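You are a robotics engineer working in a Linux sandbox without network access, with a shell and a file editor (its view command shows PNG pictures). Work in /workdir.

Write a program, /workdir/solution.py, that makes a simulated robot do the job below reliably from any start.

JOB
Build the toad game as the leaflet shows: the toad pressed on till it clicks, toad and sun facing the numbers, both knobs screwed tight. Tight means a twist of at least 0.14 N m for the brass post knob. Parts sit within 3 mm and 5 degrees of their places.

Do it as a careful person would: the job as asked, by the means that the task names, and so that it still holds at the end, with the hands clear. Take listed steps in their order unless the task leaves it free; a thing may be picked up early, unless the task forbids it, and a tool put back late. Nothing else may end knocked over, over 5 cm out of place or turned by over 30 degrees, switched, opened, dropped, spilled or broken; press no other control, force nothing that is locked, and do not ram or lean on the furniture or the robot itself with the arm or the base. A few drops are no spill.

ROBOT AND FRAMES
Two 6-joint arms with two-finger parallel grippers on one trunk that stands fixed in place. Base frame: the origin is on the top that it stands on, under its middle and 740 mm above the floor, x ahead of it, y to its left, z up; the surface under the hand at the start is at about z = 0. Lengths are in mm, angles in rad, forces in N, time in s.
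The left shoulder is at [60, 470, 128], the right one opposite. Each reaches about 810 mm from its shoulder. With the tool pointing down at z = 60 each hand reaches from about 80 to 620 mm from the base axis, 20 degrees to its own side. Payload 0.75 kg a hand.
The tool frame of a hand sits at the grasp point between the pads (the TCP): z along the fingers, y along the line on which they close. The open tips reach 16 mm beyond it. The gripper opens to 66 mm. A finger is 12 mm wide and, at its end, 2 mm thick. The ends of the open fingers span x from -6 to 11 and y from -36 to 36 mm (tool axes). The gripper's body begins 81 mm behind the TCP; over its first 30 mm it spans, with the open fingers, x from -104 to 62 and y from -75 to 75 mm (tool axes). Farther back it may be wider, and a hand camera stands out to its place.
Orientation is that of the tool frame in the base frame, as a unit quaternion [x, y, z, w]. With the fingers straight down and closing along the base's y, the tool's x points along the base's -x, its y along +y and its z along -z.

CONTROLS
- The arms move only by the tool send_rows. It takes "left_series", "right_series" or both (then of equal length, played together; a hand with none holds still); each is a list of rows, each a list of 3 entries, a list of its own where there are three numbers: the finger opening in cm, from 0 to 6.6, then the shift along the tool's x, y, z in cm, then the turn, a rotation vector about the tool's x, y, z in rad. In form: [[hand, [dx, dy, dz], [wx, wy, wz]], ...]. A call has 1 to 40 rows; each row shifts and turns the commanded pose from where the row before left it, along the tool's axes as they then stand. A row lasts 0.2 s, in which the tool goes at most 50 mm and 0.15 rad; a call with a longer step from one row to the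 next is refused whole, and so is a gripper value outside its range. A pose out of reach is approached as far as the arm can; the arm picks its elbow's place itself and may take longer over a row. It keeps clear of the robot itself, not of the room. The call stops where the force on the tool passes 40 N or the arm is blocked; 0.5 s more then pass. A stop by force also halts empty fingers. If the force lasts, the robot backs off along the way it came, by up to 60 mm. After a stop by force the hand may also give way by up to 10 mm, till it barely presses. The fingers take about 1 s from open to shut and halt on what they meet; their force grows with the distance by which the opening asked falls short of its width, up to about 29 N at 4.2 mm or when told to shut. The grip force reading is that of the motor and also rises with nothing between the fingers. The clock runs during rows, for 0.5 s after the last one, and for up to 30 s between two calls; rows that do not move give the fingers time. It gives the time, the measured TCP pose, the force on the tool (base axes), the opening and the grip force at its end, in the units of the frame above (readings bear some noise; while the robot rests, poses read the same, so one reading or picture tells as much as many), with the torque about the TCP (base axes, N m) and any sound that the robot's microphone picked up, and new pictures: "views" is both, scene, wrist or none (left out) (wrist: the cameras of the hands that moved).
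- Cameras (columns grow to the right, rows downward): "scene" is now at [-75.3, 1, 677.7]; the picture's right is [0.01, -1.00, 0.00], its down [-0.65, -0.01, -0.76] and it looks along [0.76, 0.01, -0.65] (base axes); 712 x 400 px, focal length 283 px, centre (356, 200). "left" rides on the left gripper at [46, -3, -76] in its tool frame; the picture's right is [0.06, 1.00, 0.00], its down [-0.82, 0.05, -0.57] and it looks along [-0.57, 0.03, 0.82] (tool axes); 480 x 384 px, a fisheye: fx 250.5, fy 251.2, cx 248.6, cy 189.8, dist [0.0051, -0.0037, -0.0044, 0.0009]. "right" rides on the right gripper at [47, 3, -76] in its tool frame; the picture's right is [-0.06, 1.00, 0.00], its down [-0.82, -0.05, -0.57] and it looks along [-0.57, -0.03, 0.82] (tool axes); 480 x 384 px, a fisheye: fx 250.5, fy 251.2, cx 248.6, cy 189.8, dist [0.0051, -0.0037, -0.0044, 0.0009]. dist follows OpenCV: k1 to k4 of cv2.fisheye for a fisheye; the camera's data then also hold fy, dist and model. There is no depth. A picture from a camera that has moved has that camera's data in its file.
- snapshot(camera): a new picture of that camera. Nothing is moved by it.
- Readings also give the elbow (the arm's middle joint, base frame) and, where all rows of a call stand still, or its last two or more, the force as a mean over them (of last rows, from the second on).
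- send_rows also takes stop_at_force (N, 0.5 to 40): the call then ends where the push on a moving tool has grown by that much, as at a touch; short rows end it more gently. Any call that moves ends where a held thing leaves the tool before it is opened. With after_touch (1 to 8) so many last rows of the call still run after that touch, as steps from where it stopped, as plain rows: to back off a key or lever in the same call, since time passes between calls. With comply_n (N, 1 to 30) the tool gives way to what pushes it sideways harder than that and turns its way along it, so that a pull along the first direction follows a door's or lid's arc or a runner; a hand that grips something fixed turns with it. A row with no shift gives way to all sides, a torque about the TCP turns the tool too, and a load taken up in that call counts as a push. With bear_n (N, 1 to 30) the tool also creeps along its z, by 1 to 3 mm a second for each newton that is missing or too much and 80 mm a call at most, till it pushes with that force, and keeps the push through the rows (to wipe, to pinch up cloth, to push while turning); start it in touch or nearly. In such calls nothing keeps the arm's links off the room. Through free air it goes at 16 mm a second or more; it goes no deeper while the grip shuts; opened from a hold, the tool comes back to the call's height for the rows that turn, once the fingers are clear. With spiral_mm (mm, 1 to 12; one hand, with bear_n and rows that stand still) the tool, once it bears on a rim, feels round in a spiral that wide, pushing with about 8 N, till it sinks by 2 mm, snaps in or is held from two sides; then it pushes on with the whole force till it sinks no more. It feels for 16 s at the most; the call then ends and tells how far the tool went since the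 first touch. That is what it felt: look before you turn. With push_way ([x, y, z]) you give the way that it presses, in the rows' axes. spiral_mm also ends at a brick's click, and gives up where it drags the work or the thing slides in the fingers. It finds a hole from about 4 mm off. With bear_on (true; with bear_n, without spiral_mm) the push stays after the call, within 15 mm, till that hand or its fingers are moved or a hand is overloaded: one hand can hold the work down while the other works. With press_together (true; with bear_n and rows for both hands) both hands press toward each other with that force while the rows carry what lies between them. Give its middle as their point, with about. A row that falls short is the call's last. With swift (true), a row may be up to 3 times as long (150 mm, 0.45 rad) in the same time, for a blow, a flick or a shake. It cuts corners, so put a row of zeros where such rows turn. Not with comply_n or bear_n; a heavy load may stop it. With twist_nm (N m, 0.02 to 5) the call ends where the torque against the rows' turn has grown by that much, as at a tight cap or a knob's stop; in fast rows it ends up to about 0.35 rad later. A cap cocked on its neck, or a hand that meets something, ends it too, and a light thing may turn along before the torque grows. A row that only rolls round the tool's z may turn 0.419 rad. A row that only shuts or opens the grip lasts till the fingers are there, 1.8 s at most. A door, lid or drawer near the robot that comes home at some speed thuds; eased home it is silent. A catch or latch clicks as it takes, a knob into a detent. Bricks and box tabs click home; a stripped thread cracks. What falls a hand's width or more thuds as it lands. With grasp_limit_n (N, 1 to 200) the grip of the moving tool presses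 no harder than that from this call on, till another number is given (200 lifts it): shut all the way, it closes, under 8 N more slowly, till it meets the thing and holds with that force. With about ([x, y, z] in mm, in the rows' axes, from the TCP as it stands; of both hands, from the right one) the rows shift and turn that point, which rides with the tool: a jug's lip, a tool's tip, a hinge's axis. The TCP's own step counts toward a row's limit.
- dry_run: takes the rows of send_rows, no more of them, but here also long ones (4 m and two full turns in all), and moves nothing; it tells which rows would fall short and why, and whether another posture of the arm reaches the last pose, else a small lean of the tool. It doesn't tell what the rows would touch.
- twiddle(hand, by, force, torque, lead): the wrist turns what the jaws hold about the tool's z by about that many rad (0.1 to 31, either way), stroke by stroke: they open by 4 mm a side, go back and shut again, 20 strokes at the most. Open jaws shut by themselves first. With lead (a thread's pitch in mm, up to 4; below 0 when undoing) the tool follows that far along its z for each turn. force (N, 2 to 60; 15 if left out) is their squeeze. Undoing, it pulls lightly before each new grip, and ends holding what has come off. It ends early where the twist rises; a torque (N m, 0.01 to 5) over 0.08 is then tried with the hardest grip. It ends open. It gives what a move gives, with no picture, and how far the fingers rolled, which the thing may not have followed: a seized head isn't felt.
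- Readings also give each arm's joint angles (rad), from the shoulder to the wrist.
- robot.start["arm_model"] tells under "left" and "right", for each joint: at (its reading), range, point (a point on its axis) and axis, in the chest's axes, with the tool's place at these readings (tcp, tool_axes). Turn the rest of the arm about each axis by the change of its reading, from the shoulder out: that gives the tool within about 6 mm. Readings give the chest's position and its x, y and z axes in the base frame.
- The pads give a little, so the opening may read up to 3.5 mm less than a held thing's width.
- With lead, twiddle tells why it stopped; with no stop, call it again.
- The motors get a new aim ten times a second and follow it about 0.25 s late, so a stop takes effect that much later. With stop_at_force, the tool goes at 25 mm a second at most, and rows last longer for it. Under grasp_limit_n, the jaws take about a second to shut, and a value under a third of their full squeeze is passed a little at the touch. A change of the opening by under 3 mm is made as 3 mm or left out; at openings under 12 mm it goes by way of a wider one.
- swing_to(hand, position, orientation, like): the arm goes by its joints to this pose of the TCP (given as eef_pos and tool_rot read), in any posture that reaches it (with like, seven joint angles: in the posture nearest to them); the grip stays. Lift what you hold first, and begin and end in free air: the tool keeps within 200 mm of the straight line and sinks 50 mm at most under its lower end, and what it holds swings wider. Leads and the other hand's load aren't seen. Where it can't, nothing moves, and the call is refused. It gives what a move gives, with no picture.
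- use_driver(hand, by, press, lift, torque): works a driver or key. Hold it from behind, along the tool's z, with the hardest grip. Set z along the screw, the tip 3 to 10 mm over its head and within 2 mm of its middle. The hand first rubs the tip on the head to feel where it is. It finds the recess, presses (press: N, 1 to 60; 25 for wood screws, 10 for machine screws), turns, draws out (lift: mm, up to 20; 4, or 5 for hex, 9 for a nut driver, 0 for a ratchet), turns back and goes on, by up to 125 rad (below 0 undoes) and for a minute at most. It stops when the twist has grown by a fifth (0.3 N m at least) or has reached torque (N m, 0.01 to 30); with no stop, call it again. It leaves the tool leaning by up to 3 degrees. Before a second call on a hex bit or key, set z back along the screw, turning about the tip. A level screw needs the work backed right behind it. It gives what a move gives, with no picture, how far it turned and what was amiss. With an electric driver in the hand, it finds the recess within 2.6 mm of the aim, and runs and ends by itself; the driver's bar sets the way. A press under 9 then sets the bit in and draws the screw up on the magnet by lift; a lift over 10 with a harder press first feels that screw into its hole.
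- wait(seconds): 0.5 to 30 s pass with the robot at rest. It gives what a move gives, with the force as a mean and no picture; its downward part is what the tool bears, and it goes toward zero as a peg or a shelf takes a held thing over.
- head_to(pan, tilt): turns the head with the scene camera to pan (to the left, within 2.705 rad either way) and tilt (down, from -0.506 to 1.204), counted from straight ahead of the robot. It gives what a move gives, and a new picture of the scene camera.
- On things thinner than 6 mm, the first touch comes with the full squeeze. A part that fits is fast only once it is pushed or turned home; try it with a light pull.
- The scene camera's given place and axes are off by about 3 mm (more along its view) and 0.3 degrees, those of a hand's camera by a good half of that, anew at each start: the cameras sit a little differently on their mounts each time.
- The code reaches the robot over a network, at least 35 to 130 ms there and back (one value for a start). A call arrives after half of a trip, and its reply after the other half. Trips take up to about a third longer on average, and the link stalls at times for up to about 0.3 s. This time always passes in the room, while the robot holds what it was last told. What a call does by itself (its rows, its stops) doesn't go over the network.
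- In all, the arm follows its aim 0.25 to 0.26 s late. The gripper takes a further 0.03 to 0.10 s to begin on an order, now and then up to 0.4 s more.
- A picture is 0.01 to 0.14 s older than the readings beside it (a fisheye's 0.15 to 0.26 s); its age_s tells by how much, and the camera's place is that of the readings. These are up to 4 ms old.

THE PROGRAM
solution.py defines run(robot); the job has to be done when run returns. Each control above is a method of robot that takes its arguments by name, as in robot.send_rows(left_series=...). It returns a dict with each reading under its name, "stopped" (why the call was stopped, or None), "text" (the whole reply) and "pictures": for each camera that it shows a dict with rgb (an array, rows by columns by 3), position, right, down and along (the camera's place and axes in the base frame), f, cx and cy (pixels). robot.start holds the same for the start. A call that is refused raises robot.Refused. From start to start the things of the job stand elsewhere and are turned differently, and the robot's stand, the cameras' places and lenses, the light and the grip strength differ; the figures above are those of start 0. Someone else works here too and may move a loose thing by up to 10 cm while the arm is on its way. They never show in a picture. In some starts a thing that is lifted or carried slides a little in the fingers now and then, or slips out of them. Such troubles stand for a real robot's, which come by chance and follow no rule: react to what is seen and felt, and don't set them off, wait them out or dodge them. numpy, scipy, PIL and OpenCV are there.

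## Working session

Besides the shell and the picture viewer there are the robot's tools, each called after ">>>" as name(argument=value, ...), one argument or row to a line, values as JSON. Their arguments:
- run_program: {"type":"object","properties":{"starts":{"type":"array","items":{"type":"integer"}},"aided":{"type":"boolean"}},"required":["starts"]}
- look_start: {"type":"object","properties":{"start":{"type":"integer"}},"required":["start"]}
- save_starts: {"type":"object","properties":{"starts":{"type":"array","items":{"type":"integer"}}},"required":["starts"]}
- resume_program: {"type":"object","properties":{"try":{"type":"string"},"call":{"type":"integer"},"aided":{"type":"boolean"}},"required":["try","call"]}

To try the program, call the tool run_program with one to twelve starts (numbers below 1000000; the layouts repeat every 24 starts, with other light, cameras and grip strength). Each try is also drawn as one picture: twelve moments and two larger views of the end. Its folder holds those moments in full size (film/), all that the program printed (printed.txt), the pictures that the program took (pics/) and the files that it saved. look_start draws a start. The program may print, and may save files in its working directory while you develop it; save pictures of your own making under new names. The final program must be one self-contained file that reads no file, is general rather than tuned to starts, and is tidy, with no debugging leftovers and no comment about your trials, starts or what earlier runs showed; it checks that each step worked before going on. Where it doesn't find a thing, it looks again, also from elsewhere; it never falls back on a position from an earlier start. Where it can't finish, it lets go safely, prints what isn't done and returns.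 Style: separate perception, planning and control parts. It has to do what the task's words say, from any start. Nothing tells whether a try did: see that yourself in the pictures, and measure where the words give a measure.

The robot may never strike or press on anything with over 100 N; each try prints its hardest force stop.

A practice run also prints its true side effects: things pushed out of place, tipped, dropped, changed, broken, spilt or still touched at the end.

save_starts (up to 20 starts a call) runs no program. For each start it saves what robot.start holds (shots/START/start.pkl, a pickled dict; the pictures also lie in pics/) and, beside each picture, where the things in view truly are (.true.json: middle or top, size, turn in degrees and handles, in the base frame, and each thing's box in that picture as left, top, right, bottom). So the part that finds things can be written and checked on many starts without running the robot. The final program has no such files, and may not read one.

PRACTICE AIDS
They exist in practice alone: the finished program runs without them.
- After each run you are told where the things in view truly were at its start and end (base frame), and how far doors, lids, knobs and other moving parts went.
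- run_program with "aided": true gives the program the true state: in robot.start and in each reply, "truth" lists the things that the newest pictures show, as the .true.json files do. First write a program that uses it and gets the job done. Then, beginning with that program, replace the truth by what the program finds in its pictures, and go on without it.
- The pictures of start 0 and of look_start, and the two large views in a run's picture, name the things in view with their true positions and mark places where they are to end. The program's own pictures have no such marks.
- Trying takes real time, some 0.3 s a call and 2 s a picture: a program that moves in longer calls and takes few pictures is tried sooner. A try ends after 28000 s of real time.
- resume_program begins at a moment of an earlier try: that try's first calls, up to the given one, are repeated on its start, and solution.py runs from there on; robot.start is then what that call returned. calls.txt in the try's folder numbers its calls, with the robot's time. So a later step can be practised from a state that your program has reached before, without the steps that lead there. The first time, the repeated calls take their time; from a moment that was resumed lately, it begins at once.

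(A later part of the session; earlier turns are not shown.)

```bash
cd /workdir; cat src/f_planner.py; sed -n 1,149p src/e_kinematics.py | sed -n 50,149p; cat tools/x_full.py; cat tools/dev.py
```

```text
def edge_information(view, item):
    """What a view would tell of an item's pose: 6 x 6, for shifts and for turns times its radius."""
    index, extent = view.edges(item)
    shape = item.shape
    sight = shape.point[index] - apply(inv(item.T), view.T[:3, 3])
    across = unit(np.cross(shape.direction[index], sight))
    rows = np.c_[across, np.cross(shape.point[index] - shape.centre, across) / shape.radius]
    rows *= view.picture.focal[0] / np.linalg.norm(sight, axis=1)[:, None]
    return rows.T @ (rows * extent[:, None]) / 10


POST_OPENING, POST_RISE, BACK_OFF, LIFT = 44.0, 55.0, 50.0, 25.0
# How far a hand that holds a thing otherwise than planned may seem to reach into what it sets it on.
GRAZE = 2.5


def glide(A, B, swing=None, spacing=12.0):
    """Upright poses from A to B; the yaw changes by `swing`, or else the short way."""
    swing = wrap(yaw_of(B) - yaw_of(A)) if swing is None else swing
    count = math.ceil(max(norm(B[:2, 3] - A[:2, 3]), 170 * abs(swing)) / spacing) + 1
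    poses = turn(EZ, yaw_of(A) + np.linspace(0, swing, count))
    poses[:, :2, 3] = np.linspace(A[:2, 3], B[:2, 3], count)
    return poses


def leading(flags):
    """How many of the flags along the last axis are true before the first false one."""
    return np.cumprod(flags, axis=-1).sum(-1)


class Planner:
    """Chooses postures, paths and grasps for the arms among the things of the scene."""
    GAZE, PULL_COST = 17 * DEG, 3.0

    def __init__(self, scene, arms):
        self.scene, self.arms, self.random = scene, arms, np.random.default_rng(0)

    def other(self, arm):
        return self.arms[arm is self.arms[0]]

    def obstacles(self, arm=None, without=(), later=()):
        """What stands on the table; with an arm, also the other arm and its load, now and in later postures."""
        placed = [(thing.shape, thing.T) for thing in self.scene.things if not thing.held and thing not in without]
        if arm is None:
            return Obstacles(placed)
        other = self.other(arm)
        figure = other.figure(without)
        return Obstacles(placed, np.vstack([np.c_[figure.centres(q), figure.radii] for q in (other.posture, *later)]))

    def path(self, arm, goal):
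        figure, obstacles = arm.figure(), self.obstacles(arm)
        return plan_path(figure, obstacles, arm.posture, goal) if obstacles.clearance(figure, goal)[0] > -2 else None

    def elbow_room(self, arm, poses):
        """The least free space between the arms when one has its tool at some poses."""
        other, postures = self.other(arm), np.array([arm.posture_for(T) for T in poses])
        mine, theirs = arm.figure(), other.figure()
        return min(np.min(cdist(centres, theirs.centres(other.posture)) - theirs.radii - mine.radii[:, None]) for centres in mine.centres(postures))

    def rise(self, arm):
        """By how much a hand has to go straight up for what it holds to be clear."""
        heights, obstacles = span(LIFT, 85, 5), self.obstacles()
        load = apply(arm.load.T, shape_balls(arm.load.shape)[:, :3])
        gaps = obstacles.gaps(load + heights[:, None, None] * EZ, 0.0).min(1)
        return heights[np.argmax(np.minimum(gaps, 7))]

    def roll_room(self, arm, thing, opening):
        """How far a hand that is round a thing can turn back, and on, about its own axis."""
        angles = arm.linkage.signs[5] * np.outer((-1, 1), span(0.1, 5.6, 0.1)).ravel()
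        postures = arm.posture_for(moved(arm.T, 12 * EZ)) + np.outer(angles, np.eye(6)[5])
        free = self.obstacles(arm, [thing]).clearance(Figure(arm.linkage, opening), postures) > 6
        return 0.1 * np.maximum(leading((free & (np.sign(angles) * postures[:, 5] < 2.65)).reshape(2, -1)), 1)

    def has_room(self, arm, T):
        """Whether an arm gets to a pose without touching anything but with its load."""
        posture = arm.posture_for(T)
        within = np.all((posture > JOINT_LOW - 0.05) & (posture < JOINT_HIGH + 0.05))
        return within and self.obstacles().clearance(Figure(arm.linkage, arm.opening), posture)[0] > -2 * GRAZE

    def gazes(self, arm, target, distances, lowest_deg, later=()):
        """Postures, clear of everything, in which the hand's camera has a point in the open part of its picture."""
        cameras = combos(pose(position=target), turns(EZ, 24), turns(EY, 13, 90 + lowest_deg, 180), turns(EZ, 30),
                         slide(-EZ, distances), turn(EX, -self.GAZE))
        postures = arm.linkage.joints(cameras @ inv(arm.mount.T))
        postures = postures[np.isfinite(postures).all(1) & (np.abs(postures[:, 3]) < 1.5)]
        postures = postures[self.random.permutation(len(postures))[:500]]
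        return postures[self.obstacles(arm, later=later).clearance(arm.figure(), postures) > 22]

    def viewpoint(self, arm, things, distances, lowest_deg, unlike=(), known=0.0, tries=30):
        """The posture from which the arm's camera tells most of some things, with a bonus for differing from others."""
        postures = self.gazes(arm, np.mean([thing.middle for thing in things], axis=0), distances, lowest_deg)
        if not len(postures):
            return None
        costs = joint_distance(postures, arm.posture) / 500
        if len(unlike):
            costs = -np.min([np.linalg.norm(postures - q, axis=1) for q in unlike], axis=0) * 3
        order = np.argsort(costs[:4 * tries])[:tries]
        items = self.scene.things + self.other(arm).items()

        def gain(posture):
            view = View(arm.picture, [Link(arm.linkage.tool(posture)), arm.mount], items, arm.blind())
            return np.mean([np.linalg.slogdet(np.eye(6) + known + edge_information(view, thing))[1] for thing in things]) / 2

        return postures[max(order, key=lambda k: gain(postures[k]) - costs[k])]

    def watch_post(self, arm, thing, target, views, later=()):
        """The posture, on another side of a point than earlier views, from which the arm's camera adds most to them about a thing."""
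        near = 85 + thing.shape.radius * 0.7
        choices = (self.gazes(arm, target, near + np.add(extra, (0, 30, 70)), 15, later) for extra in (0, 90, 180))
        postures = next((choice for choice in choices if len(choice) > 3), None)
        if postures is None:
            return None
        sides = unit(apply(arm.linkage.tool(postures), [arm.mount.T[:3, 3]])[:, 0] - target)
        likeness = np.max([sides @ unit(view.T[:3, 3] - target) for view in views], axis=0)
        postures = postures[likeness <= max(math.cos(30 * DEG), np.sort(likeness)[:8].max())]
        postures = postures[np.argsort(joint_distance(postures[:150], arm.posture))[:50]]
        known = sum(edge_information(view, thing) for view in views)
        items = self.scene.things + self.other(arm).items()

        def gain(posture):
            view = View(arm.picture, [Link(arm.linkage.tool(posture)), arm.mount], items, arm.blind())
            blur = np.trace(np.linalg.inv(np.eye(6) + known + edge_information(view, thing)))
            return -math.log(blur) - joint_distance(posture, arm.posture) / 700

        return max(postures, key=gain)

    def outlook(self, arm, points):
        """The posture from which the arm's camera sees most of many points of the ground."""
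        postures = self.gazes(arm, points.mean(0), (210, 260, 310), 50)[:24]
        items = self.scene.things + self.other(arm).items()

        def seen(posture):
            view = View(arm.picture, [Link(arm.linkage.tool(posture)), arm.mount], items, arm.blind())
            return np.mean(view.shows_well(points)) - joint_distance(posture, arm.posture) / 8000

        return max(postures, key=seen, default=None)

    def press_post(self, toad):
        """The arm, and the tool's pose on the toad, with which the fingertips best press on its back."""
        tools = pinches(shift(z=44), (90, 270), (-30, -20, 20, 30)) @ shift(z=-7)
        tools, obstacles, options = tools[tools[:, 1, 2] < 0], self.obstacles(without=[toad]), []
        for arm in self.arms:
            postures = arm.linkage.joints(np.array([toad.T @ shift(z=height) @ tools for height in (0, 35)]))
            usable = np.isfinite(postures).all(axis=(0, 2)) & (obstacles.clearance(Figure(arm.linkage, 24), postures[0]) > 4)
            costs = strain(postures).max(0) + joint_distance(postures[0], arm.posture) / 200
            options += [(cost, arm, tool) for cost, tool in zip(costs[usable], tools[usable])]
        if not options:
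            raise Trouble("no hand gets at the toad's back")
        return min(options, key=lambda option: option[0])[1:]

    def free_spot(self, arm):
        """A near spot of the bare table, with room all round, on which an arm can set its load down."""
        shape, obstacles = arm.load.shape, self.obstacles(arm)
        laid = shape.laid(pose(arm.load.T[:3, :3])[None])[0]
        poses = combos(grid_poses(*TABLE, 25), flat(0, 0, yaw_of(laid)) if tilt_of(laid) < 10 * DEG else laid)
        postures = arm.linkage.joints(moved(poses, 12 * EZ) @ inv(arm.load.in_hand))
        room = obstacles.gaps(apply(poses, shape_balls(shape)[:, :3]), 0.0, table=-np.inf).min(1)
        merits = room + 5 * np.minimum(obstacles.clearance(arm.figure(), postures), 11) - joint_distance(postures, arm.posture) / 100 - strain(postures)
        return Spot(None, poses[np.argmax(np.nan_to_num(merits, nan=-np.inf))])

    def work_site(self):
        """Where the arms reach all of the cabinet: between the trays, its back to the robot, as near as there is room."""
        y = np.mean([tray.T[1, 3] for tray in self.scene.all("board tray", "deck tray")])
        poses = np.array([flat(x, y, math.pi / 2) for x in span(430, 470, 5)])
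        return poses[np.argmax(np.r_[self.crowding(poses[:-1]) <= 12, True])]

    def crowding(self, poses):
        """For poses of the cabinet: how far it would push into the trays, and three times that for other things."""
        worst = np.zeros(len(poses))
        for thing in self.scene.things:
            if thing.kind != "cabinet" and thing.carrier is None:
                tray = thing.kind in FURNITURE
                points = apply(thing.T, shape_balls(thing.shape)[:, :3] if thing.kind in SMALL else thing.shape.point[::3])
                points = points[(points[:, 2] < STUD_Z) & (np.abs(points[:, 1] - poses[0, 1, 3]) < 300)]
                if len(points):
                    inside = np.min(SHAPES["cabinet"].high[:2] - np.abs(apply(inv(poses), points)[..., :2]), axis=2).max(1)
                    worst += np.maximum(inside + 2, 0) if tray else 3 * np.maximum(inside + 8, 0)
        return worst

    def cabinet_tracks(self, goal):
        """Tracks along which the cabinet may slide to a goal: to a spot with room, round there, and on; by their cost."""
        start, options = self.scene.one("cabinet").T, []
        short = wrap(yaw_of(goal) - yaw_of(start))
        swings = (short, short - math.copysign(2 * math.pi, short))[:1 + (abs(short) > 140 * DEG)]
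        for swing, spot in itertools.product(swings, [start, goal, *grid_poses((0, 120), (-45, 45), 15) @ goal]):
            first, last = (flat(*spot[:2, 3], yaw_of(T)) for T in (start, goal))
            track = np.vstack([glide(start, first), glide(first, last, swing)[1:], glide(last, goal)[1:]])
            options.append((self.crowding(track[::2]).max() + 0.25 * len(track) + 0.03 * spot[0, 3], track))
        return sorted(options, key=lambda option: option[0])

    def post_grips(self, track):
        """Grips on two posts, one for each arm, with which the cabinet can go farthest along a track; and how far."""
        cabinet, choices = self.scene.one("cabinet"), []
        grips = pinches([shift(*post, POST_Z - 20) for post in POSTS], (0, 90, 180, 270), (0, 20, -20, 35, -35))
        carried = [thing for thing in self.scene.things if cabinet.link in thing.chain]
        others, own = self.obstacles(without=carried), Obstacles([(thing.shape, track[0] @ inv(cabinet.T) @ thing.T) for thing in carried])
        for arm in self.arms:
            figure, tools = Figure(arm.linkage, POST_OPENING), track[None] @ grips[:, None]
            postures, above = (arm.linkage.joints(moved(tools, height * EZ)) for height in (0, POST_RISE))
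            steady = np.abs(np.diff(postures, axis=1, prepend=postures[:, :1])).max(2) < 0.35
            steady[:, 0] &= np.minimum(own.clearance(figure, postures[:, 0]), own.clearance(figure, above[:, 0])) > 3
            counts = leading(steady & np.isfinite(above).all(2))
            counts = [leading(others.clearance(figure, q[:count]) > 6) for q, count in zip(postures, counts)]
            choices.append([(count, grip, figure.centres(q[:count]), figure.radii) for count, grip, q in zip(counts, grips, postures) if count > 1])
        best, most = (0, None), 0
        pairs = sorted(itertools.product(*choices), key=lambda pair: -min(pair[0][0], pair[1][0]))
        for (count_a, grip_a, balls_a, radii), (count_b, grip_b, balls_b, _) in pairs:
            lean = 0.5 * (grip_a[2, 2] + grip_b[2, 2] + 2) / (1 - math.cos(20 * DEG))
            if min(count_a, count_b) - lean > most and norm(grip_a[:2, 3] - grip_b[:2, 3]) > 100:
                count = leading([np.min(cdist(a, b) - radii - radii[:, None]) > 12 for a, b in zip(balls_a, balls_b)])
                if count - lean > most:
                    best, most = (count, (grip_a, grip_b)), count - lean
        return best

    def pulls_along(self, track):
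        """The pulls, each a stretch and its grips, that take the cabinet along a track; None if it would get stuck."""
        count, grips = self.post_grips(track)
        if count == len(track):
            return [(track, grips)]
        later = self.pulls_along(track[count - 1:]) if count > 3 else None
        return later and [(track[:count], grips), *later]

    def next_pull(self, goal):
        """The first pull on the cabinet's best way to a goal."""
        best, least = None, math.inf
        for cost, track in self.cabinet_tracks(goal):
            if cost + self.PULL_COST * (best is not None and len(best) - 1) > least:
                break
            pulls = self.pulls_along(track)
            if pulls and cost + self.PULL_COST * len(pulls) < least:
                best, least = pulls, cost + self.PULL_COST * len(pulls)
        if best is None:
            raise Trouble("there is no way to slide the cabinet to its place")
        return best[0]

class Obstacles:
    """The table, shapes at poses as their boxes, and balls."""
    FAR = 40.0

    def __init__(self, placed, balls=None):
        self.groups = [(inv(T), shape, inv(shape.box_poses)) for shape, T in placed]
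        self.balls = balls

    def gaps(self, centres, radii, table=0.0):
        """The free space round each ball, told up to FAR; the table is taken to be at a height."""
        points, radii = centres.reshape(-1, 3), np.broadcast_to(radii, centres.shape[:-1]).ravel()
        gaps = np.minimum(points[:, 2] - table - radii, self.FAR)
        for back, shape, box_backs in self.groups:
            local = apply(back, points)
            outside = np.maximum(np.maximum(shape.low - local, local - shape.high), 0)
            near = np.flatnonzero(np.linalg.norm(outside, axis=1) - radii < gaps)
            if len(near):
                beyond = np.abs(apply(box_backs, local[near])) - shape.box_halves[:, None]
                distance = np.linalg.norm(np.maximum(beyond, 0), axis=2) + np.minimum(beyond.max(2), 0)
                gaps[near] = np.minimum(gaps[near], distance.min(0) - radii[near])
        if self.balls is not None:
            gaps = np.minimum(gaps, (cdist(points, self.balls[:, :3]) - self.balls[:, 3]).min(1) - radii)
        return gaps.reshape(centres.shape[:-1])

    def floor(self, points):
        """The height of the highest surface over or under each point."""
        heights = np.zeros(len(points))
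        for back, shape, _ in self.groups:
            tops, down = apply(back, np.c_[points[:, :2], np.full(len(points), 400.0)]), -back[None, :3, 2]
            for solid in shape.solids:
                near = np.flatnonzero(np.linalg.norm(np.cross(tops - solid.centre, down), axis=1) < solid.radius)
                enter, leave = solid.crossing(tops[near], down)
                local, met = tops[near] + enter[:, None] * down, enter < leave
                for x, y, radius, _, _ in shape.holes:
                    met &= np.hypot(local[:, 0] - x, local[:, 1] - y) > radius
                heights[near[met]] = np.maximum(heights[near[met]], 400 - enter[met])
        return heights

    def clearance(self, figure, qs):
        """The least free space round the figure in each posture; -inf for one that is nan or has the wrist over the shoulder."""
        qs = np.atleast_2d(qs)
        least = np.full(len(qs), -np.inf)
        valid = np.flatnonzero(np.isfinite(qs).all(1) & (Linkage.outreach(qs) > 70))
        for k in range(0, len(valid), 64):
            batch = valid[k:k + 64]
            least[batch] = self.gaps(figure.centres(qs[batch]), figure.radii).min(1)
        return least


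def joint_distance(a, b):
    """About how far the arm's farthest point travels between two postures."""
    return np.linalg.norm((a - b) * JOINT_WEIGHT, axis=-1)


def joint_line(a, b, spacing=10.0):
    return np.linspace(a, b, math.ceil(joint_distance(a, b) / spacing) + 2)


def plan_path(figure, obstacles, start, goal, margin=16.0, rounds=400):
    """Postures from start to goal between which straight joint moves are free; None if none are found.

    The margin fades in from what the two ends have themselves.
    """
    at_start, at_goal = np.minimum(obstacles.clearance(figure, np.array([start, goal])) - 1.0, margin)

    def free(a, b):
        line = joint_line(a, b)
        needed = np.minimum(margin, np.minimum(at_start + 0.12 * joint_distance(line, start), at_goal + 0.12 * joint_distance(line, goal)))
        return all(np.all(obstacles.clearance(figure, line[k::step]) >= needed[k::step]) for k, step in ((2, 4), (0, 4), (1, 2)))

    def raised(q):
        postures = figure.linkage.joints(np.array([moved(figure.linkage.tool(q), h * EZ) for h in (40, 80, 130)]))
        return [p for p in (*postures, q - (0, 0.12, 0, 0, 0, 0), q - (0, 0.3, 0, 0, 0, 0)) if np.isfinite(p).all()]

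    if free(start, goal):
        return [start, goal]
    random = np.random.default_rng(0)
    trees = [[[start]], [[goal]]]
    seeds = [q for pair in itertools.zip_longest(raised(start), raised(goal)) for q in pair if q is not None]
    for k in range(rounds):
        spread = np.array([0.3, 0.25, 0.3, 0.4, 0.3, 0.5]) * (1 + k / 100)
        sample = start + random.random() * (goal - start) + spread * random.normal(size=6) - (0, 0.25, 0, 0, 0, 0)
        sample = seeds[k] if k < len(seeds) else np.clip(sample, JOINT_LOW, JOINT_HIGH)
        if obstacles.clearance(figure, sample)[0] < min(margin, max(at_start, at_goal)):
            continue
        branches = []
        for tree in trees:
            nearest = sorted(tree, key=lambda branch: joint_distance(branch[-1], sample))[:2]
            branches.append(next((branch + [sample] for branch in nearest if free(branch[-1], sample)), None))
            tree += [branches[-1]] if branches[-1] else []
        if all(branches):
            path, k = branches[0] + branches[1][-2::-1], 0
            while k < len(path) - 2:
                if free(path[k], path[k + 2]):
                    del path[k + 1]
                else:
                    k += 1
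            return path
    return None
verbose(); Job.ATTEMPTS=4
@guarded
def run(robot): finish(fresh(robot))
import sys,pickle,time
from kin import *
np.set_printoptions(suppress=True,precision=2,linewidth=200)
def pose(r,h): return np.array(r[h+'_eef_pos']),Rot.from_quat(r[h+'_tool_rot']).as_matrix()
def rv(R): return Rot.from_matrix(R).as_rotvec()
def mat(v): return Rot.from_rotvec(v).as_matrix()
class Dev:
    def __init__(s,robot):
        s.r=robot; s.last=robot.start; s.log=[]; s.grip={'left':6.6,'right':6.6}
        s.cmd={h:pose(robot.start,h) for h in SH}
    def note(s,r):
        if 't' in r: s.last=r
        return r
    def swing(s,h,p,R):
        q=ik(h,np.array(p,float),R)
        if q is None: print('no ik',h,np.round(p)); return None
        try: r=s.r.swing_to(hand=h,position=list(map(float,p)),orientation=Rot.from_matrix(R).as_quat().tolist(),like=np.insert(q,2,0).tolist())
        except s.r.Refused as e: print('refused',e); return None
        s.cmd[h]=(np.array(p,float),R)
        return s.note(r)
    def snap(s,c,tag=''):
        r=s.r.snapshot(camera=c); pic=r['pictures'][c]
        s.log.append(dict(cam=c,tag=tag,pic=pic,truth=r.get('truth'),state={k:v for k,v in s.last.items() if k not in('pictures','text','truth')}))
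        return pic
    def rows(s,h,rows,**k):
        return s.note(s.r.send_rows(**{h+'_series':rows},**k))
    def save(s): pickle.dump(s.log,open('log.pkl','wb'))
    def view(s,h,cam,tg,tag='',zmin=130,pitch=-0.15,rolls=(0,20,-20,45,-45,70,-70,90,-90,120,-120,150,-150,180),tz=-0.2):
        for roll in np.radians(rolls):
            p,R=look_pose(h,np.array(cam,float),tg,roll,pitch)
            q=ik(h,p,R,0.08)
            if q is not None and p[2]>zmin and R[2,2]<tz:
                if s.swing(h,p,R): return s.snap(h,tag)
                return None
        print('none',h,cam)
    def goto(s,h,p,R,step=20.,astep=0.1,grip=None,**k):
        p0,R0=s.cmd[h]; p=np.array(p,float)
        if grip is not None: s.grip[h]=grip
        w=rv(R0.T@R); n=int(max(1,np.ceil(np.linalg.norm(p-p0)/step),np.ceil(np.linalg.norm(w)/astep)))
        rows=[[s.grip[h],((R0@mat(w*i/n)).T@(p-p0)/n/10).tolist(),(w/n).tolist()] for i in range(n)]
        for i in range(0,n,40): r=s.rows(h,rows[i:i+40],**k)
        s.cmd[h]=(p,R)
        return r
    def hand(s,h,g,n=1,**k):
        s.grip[h]=g
        return s.rows(h,[[g,[0,0,0],[0,0,0]]]*n,**k)
    def show(s,tag,h):
        r=s.last; p,R=pose(r,h); print(tag,h,p,'err',p-s.cmd[h][0],np.degrees(rv(R@s.cmd[h][1].T)),'F',r[h+'_force'],'w',r[h+'_grip_width'],r[h+'_grip_force'],r['t'],r['stopped'])
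```

```bash
cd /workdir; cat tools/lg.sh; cat tools/hook.py | head -150; tools/lg.sh 050_start153 530 556 220
```

```text
#!/bin/bash
# usage: lg.sh RUN from to
cut -c1-${4:-210} /workdir/runs/$1/log.txt | grep -v "CHECKP" | awk -F'[][ ]' -v a=$2 -v b=$3 '($2>=a && $2<=b)'
# ---- development hooks
import builtins,pickle,time,sys,io,os,glob,json,traceback
np.set_printoptions(suppress=True,precision=2,linewidth=200)
G=globals(); DEV=dict(robot=None,calls=0,t=0.0,t0=time.time(),n=0,truth={},log=None)
def log(*a):
    if DEV['log'] is None: DEV['log']=open('log.txt','a') if DEV['robot'] is not None else sys.stdout
    builtins.print('[%d %.0f %.0f]'%(DEV['calls'],DEV['t'],time.time()-DEV['t0']),*a,file=DEV['log'],flush=True)
class Pk(pickle.Pickler):
    def persistent_id(s,o):
        if isinstance(o,type) and G.get(o.__name__) is o and o.__module__==Scene.__module__: return ('g',o.__name__)
        if isinstance(o,Shape):
            for k,v in SHAPES.items():
                if v is o: return ('s',k)
            if o is UPPER_ARM_SHAPE: return ('g','UPPER_ARM_SHAPE')
            if o is FOREARM_SHAPE: return ('g','FOREARM_SHAPE')
            if len(o.solids)==9: return ('h',int(round(2*np.abs(o.solids[0].corners[:,1]).min())))
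        if isinstance(o,Proxy): return ('r',)
class Upk(pickle.Unpickler):
    def persistent_load(s,p):
        return G[p[1]] if p[0]=='g' else SHAPES[p[1]] if p[0]=='s' else hand_shape(p[1]) if p[0]=='h' else DEV['robot']
def _pic_get(s): d=dict(s.__dict__); d['_maps']={}; d.pop('tone'); return d
def _pic_set(s,d): s.__dict__.update(d); s.tone=cv2.GaussianBlur(np.sqrt(s.rgb.astype(np.float32)/255+0.02),(0,0),0.6)
Picture.__getstate__=_pic_get; Picture.__setstate__=_pic_set
def _view_get(s): d=dict(s.__dict__); d['blind']=(np.packbits(s.blind>0),s.blind.shape); return d
def _view_set(s,d): s.__dict__.update(d); s.blind=np.unpackbits(d['blind'][0])[:np.prod(d['blind'][1])].reshape(d['blind'][1])
View.__getstate__=_view_get; View.__setstate__=_view_set
def _arm_get(s): d=dict(s.__dict__); d['_blinds']={}; return d
Arm.__getstate__=_arm_get
def dump(name,o):
    with open(name+'.pkl','wb') as f: Pk(f).dump(o)
def load(name):
    with open(name if name.endswith('.pkl') else name+'.pkl','rb') as f: return Upk(f).load()
KN={'toad game cabinet':'cabinet','cream sun board':'sun board','red side board':'side board','pale divider':'divider','green deck':'deck','yellow paddle wheel':'wheel','chrome bridge':'bridge','brass toad':'toad','brass post knob':'knob','toad game leaflet':'leaflet'}
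class Proxy:
    def __init__(s,r): s._r=r; s.start=r.start; s.Refused=r.Refused; DEV['robot']=s; s.last=r.start
    def __getattr__(s,name):
        f=getattr(s._r,name)
        def call(**k):
            DEV['calls']+=1
            try: r=f(**k)
            except s.Refused as e: log('REFUSED',name,str(e)[:200]); raise
            s.last=r
            if name=='swing_to' and r['t']-DEV['t']>1.6: log('slow swing %.1f'%(r['t']-DEV['t']))
            if 't' in r: DEV['t']=r['t']
            if r.get('truth'): DEV['truth']=r['truth']
            if r.get('stopped') or name in('twiddle',) or any(w in r.get('text','').lower() for w in('heard',)): log('REPLY',name,r.get('stopped'),'|',[l for l in r['text'].split('\n') if not l.startswith(('left_','right_','chest','head','t:'))])
            return r
        return call
def draw(view,s=2,gamma=0.75,roi=None,items=None,col=(0,255,255),blind=False):
    im=(255*(view.picture.rgb[:,:,::-1]/255.)**gamma).astype(np.uint8)
    if blind: im[view.blind>0,2]+=40
    im=cv2.resize(im,None,fx=s,fy=s,interpolation=cv2.INTER_CUBIC)
    for it in items if items is not None else [i for i in view.items if isinstance(i,Thing)]:
        idx,_=view.edges(it); u=np.round((view.pixels(apply(it.T,it.shape.point[idx]))+0.5)*s-0.5).astype(int)
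        u=u[(u[:,0]>=0)&(u[:,1]>=0)&(u[:,0]<im.shape[1]-1)&(u[:,1]<im.shape[0]-1)]
        for dx in range(1+(s>3)):
            for dy in range(1+(s>3)): im[u[:,1]+dy,u[:,0]+dx]=col
    if roi is not None:
        x,y,w,h=[int(v) for v in roi]; o=np.zeros((h*s,w*s,3),np.uint8); x=max(x,0);y=max(y,0); c=im[y*s:(y+h)*s,x*s:(x+w)*s]; o[:c.shape[0],:c.shape[1]]=c; im=o
    return im
def montage(ims,cols,f='/workdir/view/a.png',labels=None):
    h=max(i.shape[0] for i in ims); w=max(i.shape[1] for i in ims); rows=(len(ims)+cols-1)//cols
    M=np.zeros((rows*h,cols*w,3),np.uint8)
    for k,i in enumerate(ims):
        M[k//cols*h:k//cols*h+i.shape[0],k%cols*w:k%cols*w+i.shape[1]]=i
        if labels: cv2.putText(M,str(labels[k]),(k%cols*w+4,k//cols*h+14),cv2.FONT_HERSHEY_SIMPLEX,0.5,(0,255,0),1)
    cv2.imwrite(f,M)
def P(T): return '(%.1f %.1f %.1f | %.1f %.1f %.1f)'%(*T[:3,3],*Rotation.from_matrix(T[:3,:3]).as_euler('xyz',degrees=True))
def S(step): return '(%.2f %.2f %.2f | %.2f %.2f %.2f)'%(*step[:3],*(step[3:]/DEG))
def wrap_method(cls,name,after=None,before=None):
    f=cls.__dict__[name]; static=isinstance(f,staticmethod); f=f.__func__ if static else f
    def g(*a,**k):
        if before: before(*a,**k)
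        r=f(*a,**k)
        if after: after(r,*a,**k)
        return r
    setattr(cls,name,staticmethod(g) if static else g)
def true_of(thing):
    c=[t for t in DEV['truth'].get('things',[]) if KN.get(t['name'],'tray') in thing.kind] if isinstance(DEV['truth'],dict) else [t for t in DEV['truth'] if KN.get(t['name'],'tray') in thing.kind]
    return min(c,key=lambda t:norm(np.subtract(t['centre'],thing.middle))) if c else None
def resume(robot,path):
    robot=Proxy(robot); J=load('/workdir/runs/'+path); DEV['calls']=int(path.split('/c')[-1]); DEV['t']=robot.start['t']
    if not isinstance(J,Job):
        J.station.__dict__.setdefault('sounds',''); J=Job(J.station,J.planner); J.parts=J.scene.all(*[s.kind for s in STEPS]); J.site=J.scene.one('cabinet').T
    DEV['J']=J
    for t in J.scene.things+J.parts: t.__dict__.setdefault('failed_grasps',[])
    J.planner.__dict__.setdefault('random',np.random.default_rng(0))
    for a in J.station.arms:
        if 'bias' not in a.__dict__: a.__dict__.pop('lags',0); a.bias=np.zeros(6)
        a.__dict__.setdefault('tare',np.eye(4)); a.note(robot.start)
    return J
def fresh(robot):
    st=Station(Proxy(robot),Scene()); DEV['J']=Job(st,Planner(st.scene,st.arms)); return DEV['J']
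def truth():
    t=DEV['truth']; return t.get('things',[]) if isinstance(t,dict) else t
def TR(*kinds):
    for th in DEV['J'].scene.all(*kinds):
        t=true_of(th)
        if t: log('  true',th.kind,t['centre'],t['yaw'],t['tilt'],t['foot_top_z'],'believed',P(th.T),np.round(th.middle))
def mark(J): dump('c%d'%DEV['calls'],J); log('CHECKPOINT')
PICS=[]
def shot(v,label='',thing=None,size=None):
    im=draw(v,2,items=[i for i in v.items if isinstance(i,Thing) and i.kind!='leaflet']); cv2.putText(im,'%d %s'%(DEV['calls'],label),(4,16),0,0.55,(0,255,0),1); cv2.imwrite('v%03d.png'%DEV['calls'],im)
DEPTH={'divider':48,'deck':48,'toad':12,'wheel':10,'bridge':9,'sun board':40,'side board':40,'knob':12.5}

def MS(spot,th):
    d=spot.misses(th); return 'x %.1f..%.1f y %.1f..%.1f z %.1f..%.1f'%tuple(np.c_[d.min(0),d.max(0)].ravel())
def G2(g): return 'pad%s lean%.0f w%.0f'%(np.round(apply(g.pose,PAD)).astype(int),math.degrees(math.acos(np.clip(-g.pose[2,2],-1,1))),g.width)
CUR={}
def verbose():
    G['print']=lambda *a:(log('PRINT',*a),sys.stdout.write('[%d] '%DEV['calls']+' '.join(map(str,a))+'\n'))
    wrap_method(Router,'route',lambda r,s,*a:log('ROUTE',s.thing.kind,r.hold.arm.side,r.way,'%.1f'%r.cost,G2(r.hold.grasp),P(r.target),r.taker and G2(r.taker.grasp)))
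    wrap_method(Fitter,'insert',before=lambda s,th,spot,lips:CUR.update(spot=spot),after=lambda r,s,th,spot,lips:log('INSERTED',th.kind,MS(spot,th)))
    wrap_method(Fitter,'watch',before=lambda s,th,*a:CUR.update(pre=MS(CUR['spot'],th)),after=lambda r,s,th,*a:log('watch',CUR['pre'],'|',MS(CUR['spot'],th),np.round(s.scene.evidence(r[-2:],th),2)))
    wrap_method(Fitter,'observe',lambda r,s,th,spot,*a,**k:log('observed',len(r),MS(spot,th),S(step_between(shift(*PAD),th.carrier.link.T)),spot.base and np.round(s.scene.evidence(r,spot.base),2)))
    wrap_method(Fitter,'lower',lambda r,s,th,T,*a,**k:log('lowered',S(step_between(T,th.carrier.arm.T)),th.carrier.arm.force))
    wrap_method(Fitter,'check_sight',lambda r,s,th,views:(log('sight',th.kind,r,np.round(s.scene.evidence(views,th),2),P(th.T),MS(CUR['spot'],th) if CUR.get('seat') else ''),r or TR(th.kind)))
    wrap_method(Fitter,'check_seat',before=lambda *a:CUR.update(seat=1),after=lambda r,s,th,spot:(CUR.update(seat=0),TR(th.kind,'cabinet')))
    wrap_method(Scene,'find_in_hand',before=lambda s,th,v:CUR.update(ih=th.in_hand),after=lambda r,s,th,v:log('in hand',S(step_between(CUR['ih'],th.in_hand))))
    wrap_method(Scene,'search',lambda r,s,th,views,*a:log('search',th.kind,r,P(th.T),np.round(s.evidence(views,th),2)))
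    wrap_method(Scene,'find_near',lambda r,s,th,view:log('find_near',th.kind,r,P(th.T),np.round(s.evidence([view],th),2)))
    wrap_method(Planner,'next_pull',lambda r,s,goal:log('pull',len(r[0]),P(r[0][-1]),'goal',P(goal),'crowd %.0f'%s.crowding(r[0]).max(),[P(g) for g in r[1]]))
    wrap_method(Scout,'check_table',lambda r,s:log('table',[(t.kind,np.round(s.scene.evidence([VIEWS[-1][1]],t)[0],2).item()) for t in s.scene.all(*FURNITURE,'leaflet')]))
    wrap_method(Fastener,'stroke',lambda r,s,arm,k,spot,gently:(log('stroke',r,'%.1f'%spot.misses(k)[0,2],gently),TR('knob')))
    wrap_method(Fastener,'tighten',lambda r,s,arm:log('tighten',r,'%.2f'%arm.twist))
    wrap_method(Station,'settle',lambda r,s,arm,T,*a,**k:r>1.5*k.get('tolerance',.5) and log('settle miss',arm.side,'%.1f'%r,np.round(arm.T[:3,3]-T[:3,3],1),arm.force,'q',np.round(arm.posture,2),'dq',np.round(1e3*(arm.posture-arm.posture_for(T))),'bias',np.round(1e3*arm.bias)))
    wrap_method(Job,'survey',lambda r,s:TR(*SHAPES))
    wrap_method(Job,'persist',before=lambda s,action,*a:(log('=====',action.__name__,a and a[0].kind),action.__name__!='survey' and mark(s)))
    wrap_method(Station,'set_fingers',lambda r,s,arms,o:log('fingers',o,[a.opening for a in arms]) if o==0 else 0)
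    def keep(r,s,*a): VIEWS.append((DEV['calls'],r)); flush(3)
    wrap_method(Station,'look',keep)
VIEWS=[]
def flush(n=0):
    while len(VIEWS)>n:
        c,v=VIEWS.pop(0); dump('v%03d'%c,v); cv2.imwrite('v%03d.png'%c,LAST.pop(id(v)) if id(v) in LAST else v.picture.rgb[:,:,::-1])
LAST={}
def _rf(r,s,views,*a,**k):
    for c,v in VIEWS:
        if any(v is w for w in views):
            im=draw(v,2,items=[i for i in v.items if isinstance(i,Thing) and i.kind!='leaflet']); cv2.putText(im,str(c),(4,16),0,0.55,(0,255,0),1); LAST[id(v)]=im
wrap_method(Scene,'refine',_rf)
def guarded(f):
    def run(robot):
        try: f(robot)
        except Exception: log(traceback.format_exc()[-900:]); print('CRASH'); mark(DEV['J'])
        finally: flush()
    return run
def finish(J,skip=False):
    try:
        if not skip: J.build()
[530 886 1155] sight wheel True [0.88 0.97] (638.3 -238.3 25.9 | -1.5 -0.6 -92.9) 
[530 886 1158] ROUTE wheel right rest 12.2 pad[ 2 -8 19] lean47 w2 (450.1 7.6 76.8 | -90.0 -0.0 135.0) None
[533 897 1173] sight wheel True [0.92 0.86] (432.9 -13.1 76.6 | -88.3 0.1 135.0) 
[537 905 1188] sight wheel True [0.84 0.82] (433.6 -12.8 77.1 | -88.8 0.0 135.3) 
[537 905 1188] observed 2 x -0.6..-0.6 y -0.5..-0.4 z 26.6..26.8 (-0.57 -0.05 -0.67 | -0.08 0.77 -0.30) [0.94 0.92]
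[543 912 1199] lowered (0.09 -0.11 -0.28 | -0.51 -0.48 0.26) [-4.6 -4.6  0. ]
[546 916 1204] ROUTE wheel left fit 2.7 pad[ 0  0 11] lean20 w22 (473.2 79.9 72.9 | -0.1 0.1 -87.1) None
[551 926 1212] sight wheel False [0.42 0.42] (454.0 7.3 74.1 | -0.7 -0.3 135.8) 
[551 926 1212]   true wheel [447.0, -1.0, 77.0] -46.0 90 [66.0, 88.0] believed (454.0 7.3 74.1 | -0.7 -0.3 135.8) [454.   7.  85.]
[551 926 1212] PRINT Trouble: the wheel is not where it was.
[552 926 1213] table [('cabinet', 0.93), ('deck tray', 0.94), ('leaflet', 0.74), ('board tray', 0.93)]
[556 937 1223] search wheel True (445.9 -3.1 69.4 | 16.8 18.1 123.4) [0.82 0.92]
```

```bash
cd /workdir; cat src/a_geometry.py | sed -n 1,300p
```

```text
import collections
import copy
import functools
import itertools
import math

import cv2
import numpy as np
from scipy import ndimage
from scipy.spatial import ConvexHull
from scipy.spatial.distance import cdist
from scipy.spatial.transform import Rotation


class Trouble(Exception):
    """Something did not work as planned."""


# =============================================================================
# GEOMETRY: poses are 4 x 4 matrices, lengths are mm, angles rad
# =============================================================================
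DEG = math.pi / 180
EX, EY, EZ = np.eye(3)


def unit(v):
    v = np.asarray(v, float)
    return v / np.maximum(np.linalg.norm(v, axis=-1, keepdims=True), 1e-12)


def norm(v):
    return float(np.linalg.norm(v))


def wrap(angle, period=2 * math.pi):
    return (angle + period / 2) % period - period / 2


def pose(rotation=None, position=None):
    T = np.eye(4)
    if rotation is not None:
        T[:3, :3] = rotation
    if position is not None:
        T[:3, 3] = position
    return T


def shift(x=0.0, y=0.0, z=0.0):
    return pose(position=(x, y, z))


def rotation(vector):
    return cv2.Rodrigues(np.asarray(vector, float).reshape(3, 1))[0]


def rotvec(R):
    return Rotation.from_matrix(R[:3, :3]).as_rotvec()


def turn(axis, angle):
    """The pose that turns about a unit axis; a stack of them for a row of angles."""
    angle, cross = np.asarray(angle, float)[..., None, None], np.zeros((4, 4))
    cross[:3, :3] = np.cross(np.eye(3), axis)
    return np.eye(4) + np.sin(angle) * cross + (1 - np.cos(angle)) * (cross @ cross)


def slide(axis, distance):
    """The pose that shifts along an axis; a stack of them for a row of distances."""
    return np.eye(4) + np.asarray(distance, float)[..., None, None] * (pose(position=axis) - np.eye(4))


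def combos(*factors):
    """All products of one pose from each factor, which is a pose or a stack of them."""
    poses = np.eye(4)[None]
    for factor in factors:
        poses = (poses[:, None] @ np.reshape(factor, (1, -1, 4, 4))).reshape(-1, 4, 4)
    return poses


def span(low, high, step):
    return np.arange(low, high + step / 100, step)


def turns(axis, step_deg, low_deg=0, high_deg=359):
    return turn(axis, span(low_deg, high_deg, step_deg) * DEG)


def flat(x, y, yaw, z=0.0):
    """An upright pose."""
    return shift(x, y, z) @ turn(EZ, yaw)


def inv(T):
    back = np.array(T, float)
    back[..., :3, :3] = np.swapaxes(T[..., :3, :3], -1, -2)
    back[..., :3, 3:] = -back[..., :3, :3] @ T[..., :3, 3:]
    return back


def apply(T, points):
    """The points moved by a pose, or by each of a stack of poses."""
    return np.asarray(points, float) @ np.swapaxes(T[..., :3, :3], -1, -2) + (T[:, None, :3, 3] if T.ndim > 2 else T[:3, 3])


def moved(T, vector):
    """T shifted along the axes of the frame that it is given in."""
    return pose(position=vector) @ T


def yaw_of(T):
    return math.atan2(T[1, 0] - T[0, 1], T[0, 0] + T[1, 1])


def tilt_of(T):
    return math.acos(np.clip(T[2, 2], -1, 1))


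def step_pose(step):
    """The pose of a small step: three shifts, then a rotation vector."""
    return pose(rotation(step[3:]), step[:3])


def step_between(A, B):
    """The step, in the axes of A, that leads from A to B."""
    D = inv(A) @ B
    return np.r_[D[:3, 3], rotvec(D)]


def blend(A, B, share):
    return A @ step_pose(step_between(A, B) * share)


def gap_between(A, B):
    step = step_between(A, B)
    return norm(step[:3]), norm(step[3:])


class Solid:
    """A convex body, given by its corners in the frame `place`, in which its bounding box is taken too."""

    def __init__(self, corners, colour, place=np.eye(4), edges=True):
        low, high = np.min(corners, axis=0), np.max(corners, axis=0)
        self.box_pose, self.box_half = place @ pose(position=(low + high) / 2), (high - low) / 2
        self.corners = apply(place, corners)
        self.colour, self.has_edges = colour, edges
        self.hull = ConvexHull(self.corners)
        _, first = np.unique(self.hull.equations.round(4) + 0.0, axis=0, return_index=True)
        self.planes = self.hull.equations[first]
        self.centre = (self.corners.min(0) + self.corners.max(0)) / 2
        self.radius = np.linalg.norm(self.corners - self.centre, axis=1).max()

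    def depth(self, points):
        """Below zero inside; outside, a lower bound of the distance."""
        return (points @ self.planes[:, :3].T + self.planes[:, 3]).max(-1)

    def creases(self):
        """Each edge as its two ends and the normals of its two faces."""
        hull = self.hull
        for i, others in enumerate(hull.neighbors):
            for k, j in enumerate(others):
                a, b = hull.equations[i, :3], hull.equations[j, :3]
                if i < j and a @ b < 0.9999:
                    p, q = self.corners[np.delete(hull.simplices[i], k)]
                    yield p, q, a, b

    def skin(self, spacing):
        """Points spread evenly over the faces, with their normals."""
        a, b, c = self.corners[self.hull.simplices].transpose(1, 0, 2)
        area = np.cumsum(np.linalg.norm(np.cross(b - a, c - a), axis=1) / 2)
        k = np.arange(int(area[-1] / spacing ** 2) + 1)
        face = np.searchsorted(area, (k + 0.5) / len(k) * area[-1])
        u, v = np.sqrt((0.5 + k * 0.7548777) % 1)[:, None], ((0.5 + k * 0.5698403) % 1)[:, None]
        return (1 - u) * a[face] + u * (1 - v) * b[face] + u * v * c[face], self.hull.equations[face, :3]

    def crossing(self, eye, rays):
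        """Where the rays eye + t * ray enter and leave."""
        slope = rays @ self.planes[:, :3].T
        height = eye @ self.planes[:, :3].T + self.planes[:, 3]
        t = -height / np.where(np.abs(slope) < 1e-9, 1e-9, slope)
        entering = slope <= -1e-9
        return np.where(entering, t, -np.inf).max(1), np.where(entering, np.inf, t).min(1)


def box(xs, ys, zs, colour, **options):
    return Solid(list(itertools.product(xs, ys, zs)), colour, **options)


def prism(outline, ys, colour, **options):
    """A convex outline in x and z, drawn out along y."""
    return Solid([(x, y, z) for x, z in outline for y in ys], colour, **options)


def ring(radius, sides):
    angles = np.arange(sides) * 2 * math.pi / sides
    return radius * np.c_[np.cos(angles), np.sin(angles)]


def lathe(profile, colour, place=np.eye(4), sides=24, stretch=1.0, **options):
    """A convex body of revolution about z; the profile lists radius and height."""
    corners = [(x, y, z) for radius, z in profile for x, y in ring(radius, sides)]
    return Solid(np.multiply(corners, stretch), colour, place, **options)


def ellipsoid(radii, colour, place):
    profile = [(math.cos(a), math.sin(a)) for a in np.linspace(-1.35, 1.35, 8)]
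    return lathe(profile, colour, place, sides=16, stretch=np.multiply(radii, 1.012))


class Shape:
    """A thing made of convex solids, with the points that vision and planning work on.

    Edge points have a direction and two face normals; a soft edge shows only as an outline.
    Holes are round and go through along z: x, y, radius, bottom, top.
    Marks are the points that have to come to their places; the corners of the footprint if none are given.
    """

    def __init__(self, solids, spacing=2.0, holes=(), symmetries=(), marks=None):
        self.solids, self.holes, self.spacing = solids, holes, spacing
        self.symmetries = [np.eye(4), *symmetries]
        self.corners = np.vstack([solid.corners for solid in solids])
        self.low, self.high = self.corners.min(0), self.corners.max(0)
        self.centre = (self.low + self.high) / 2
        self.radius = np.linalg.norm(self.corners - self.centre, axis=1).max()
        self.marks = np.array(marks or list(itertools.product(*zip(self.low[:2], self.high[:2]), [0])), float)
        self.box_poses = np.array([solid.box_pose for solid in solids])
        self.box_halves = np.array([solid.box_half for solid in solids])
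        self._sample_edges()
        self._sample_skin()

    def depth(self, points):
        depth = np.min([solid.depth(points) for solid in self.solids], axis=0)
        for x, y, radius, _, _ in self.holes:
            depth = np.maximum(depth, radius - np.hypot(points[:, 0] - x, points[:, 1] - y))
        return depth

    def _sample_edges(self):
        rows = [np.zeros((0, 13))]
        for solid in self.solids:
            for p, q, a, b in solid.creases() if solid.has_edges else ():
                count = max(1, round(norm(q - p) / self.spacing))
                along = (np.arange(count)[:, None] + 0.5) / count
                rest = np.r_[unit(q - p), a, b, norm(q - p) / count]
                rows.append(np.c_[p + along * (q - p), np.tile(rest, (count, 1))])
        rows = np.vstack(rows)
        point, a, b = rows[:, :3], rows[:, 6:9], rows[:, 9:12]
        across = unit(a - b)
        beside_a, beside_b = (self.depth(point + 0.1 * n + 0.2 * side * across) < 0 for n, side in ((a, 1), (b, -1)))
        beyond = self.depth(point + 0.15 * unit(a + b)) < 0
        free = ~beside_a & ~beside_b & ~beyond
        inner = beyond & (beside_a != beside_b)
        rows[inner & beside_a, 6:9] = rows[inner & beside_a, 9:12]
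        rows[inner & beside_b, 9:12] = rows[inner & beside_b, 6:9]
        soft = np.sum(a * b, axis=1) > math.cos(35 * DEG)
        rows = np.c_[rows, soft & free][free | inner]
        for x, y, radius, _, top in self.holes:
            out = np.c_[ring(1, round(6.3 * radius / self.spacing)), np.zeros(round(6.3 * radius / self.spacing))]
            rest = np.tile([self.spacing, 0], (len(out), 1))
            rows = np.vstack([rows, np.c_[out * radius + (x, y, top), np.cross(EZ, out), np.tile(EZ, (len(out), 1)), -out, rest]])
        self.point, self.direction, self.normal_a, self.normal_b = (rows[:, k:k + 3] for k in (0, 3, 6, 9))
        self.length, self.soft = rows[:, 12], rows[:, 13] > 0

    def _sample_skin(self):
        parts = [(*solid.skin(2 * self.spacing), solid.colour) for solid in self.solids]
        points, normals = np.vstack([p[0] for p in parts]), np.vstack([p[1] for p in parts])
        colours = np.concatenate([[p[2]] * len(p[0]) for p in parts])
        outer = (self.depth(points + 0.2 * normals) > 0) & (self.depth(points - 0.2 * normals) < 0)
        self.skin, self.skin_normal, self.skin_colour = points[outer], normals[outer], colours[outer]

    def stances(self):
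        """The turns that bring it from upright into each way in which it can lie at rest."""
        planes = ConvexHull(self.corners).equations
        heights, downs = -(planes[:, :3] @ self.skin.mean(0) + planes[:, 3]), [-EZ]
        for height, down in sorted(zip(heights, planes[:, :3]), key=lambda pair: pair[0]):
            steady = np.all(height * (planes[:, :3] @ down) < heights + 1e-3)
            if steady and max(S[:3, :3] @ down @ other for S in self.symmetries for other in downs) < math.cos(18 * DEG):
                downs.append(down)
        return np.array([turn(unit(np.cross(down + 1e-6, -EZ)), math.acos(np.clip(-down[2], -1, 1))) for down in downs])

    def laid(self, turns):
        """Poses with these turns in which it touches z = 0, with its middle over the origin."""
        offsets = np.c_[apply(turns, [self.centre])[:, 0, :2], apply(turns, self.corners)[..., 2].min(1)]
        return np.array([moved(T, -offset) for T, offset in zip(turns, offsets)])

    def hit(self, eye, rays):
        """The least t at which each ray eye + t * ray meets the shape; inf where it misses."""
        nearest = np.full(len(rays), np.inf)
        ways = unit(rays)

        def passing(body, index):
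            offset = body.centre - eye
            return index[offset @ offset - np.maximum(ways[index] @ offset, 0) ** 2 < body.radius ** 2]

        close = passing(self, np.arange(len(rays)))
        for solid in self.solids if len(close) else ():
            near = passing(solid, close)
            if len(near):
                enter, leave = solid.crossing(eye, rays[near])
                met = (enter < leave) & (leave > 0)
                nearest[near[met]] = np.minimum(nearest[near[met]], enter[met])
        return nearest
```

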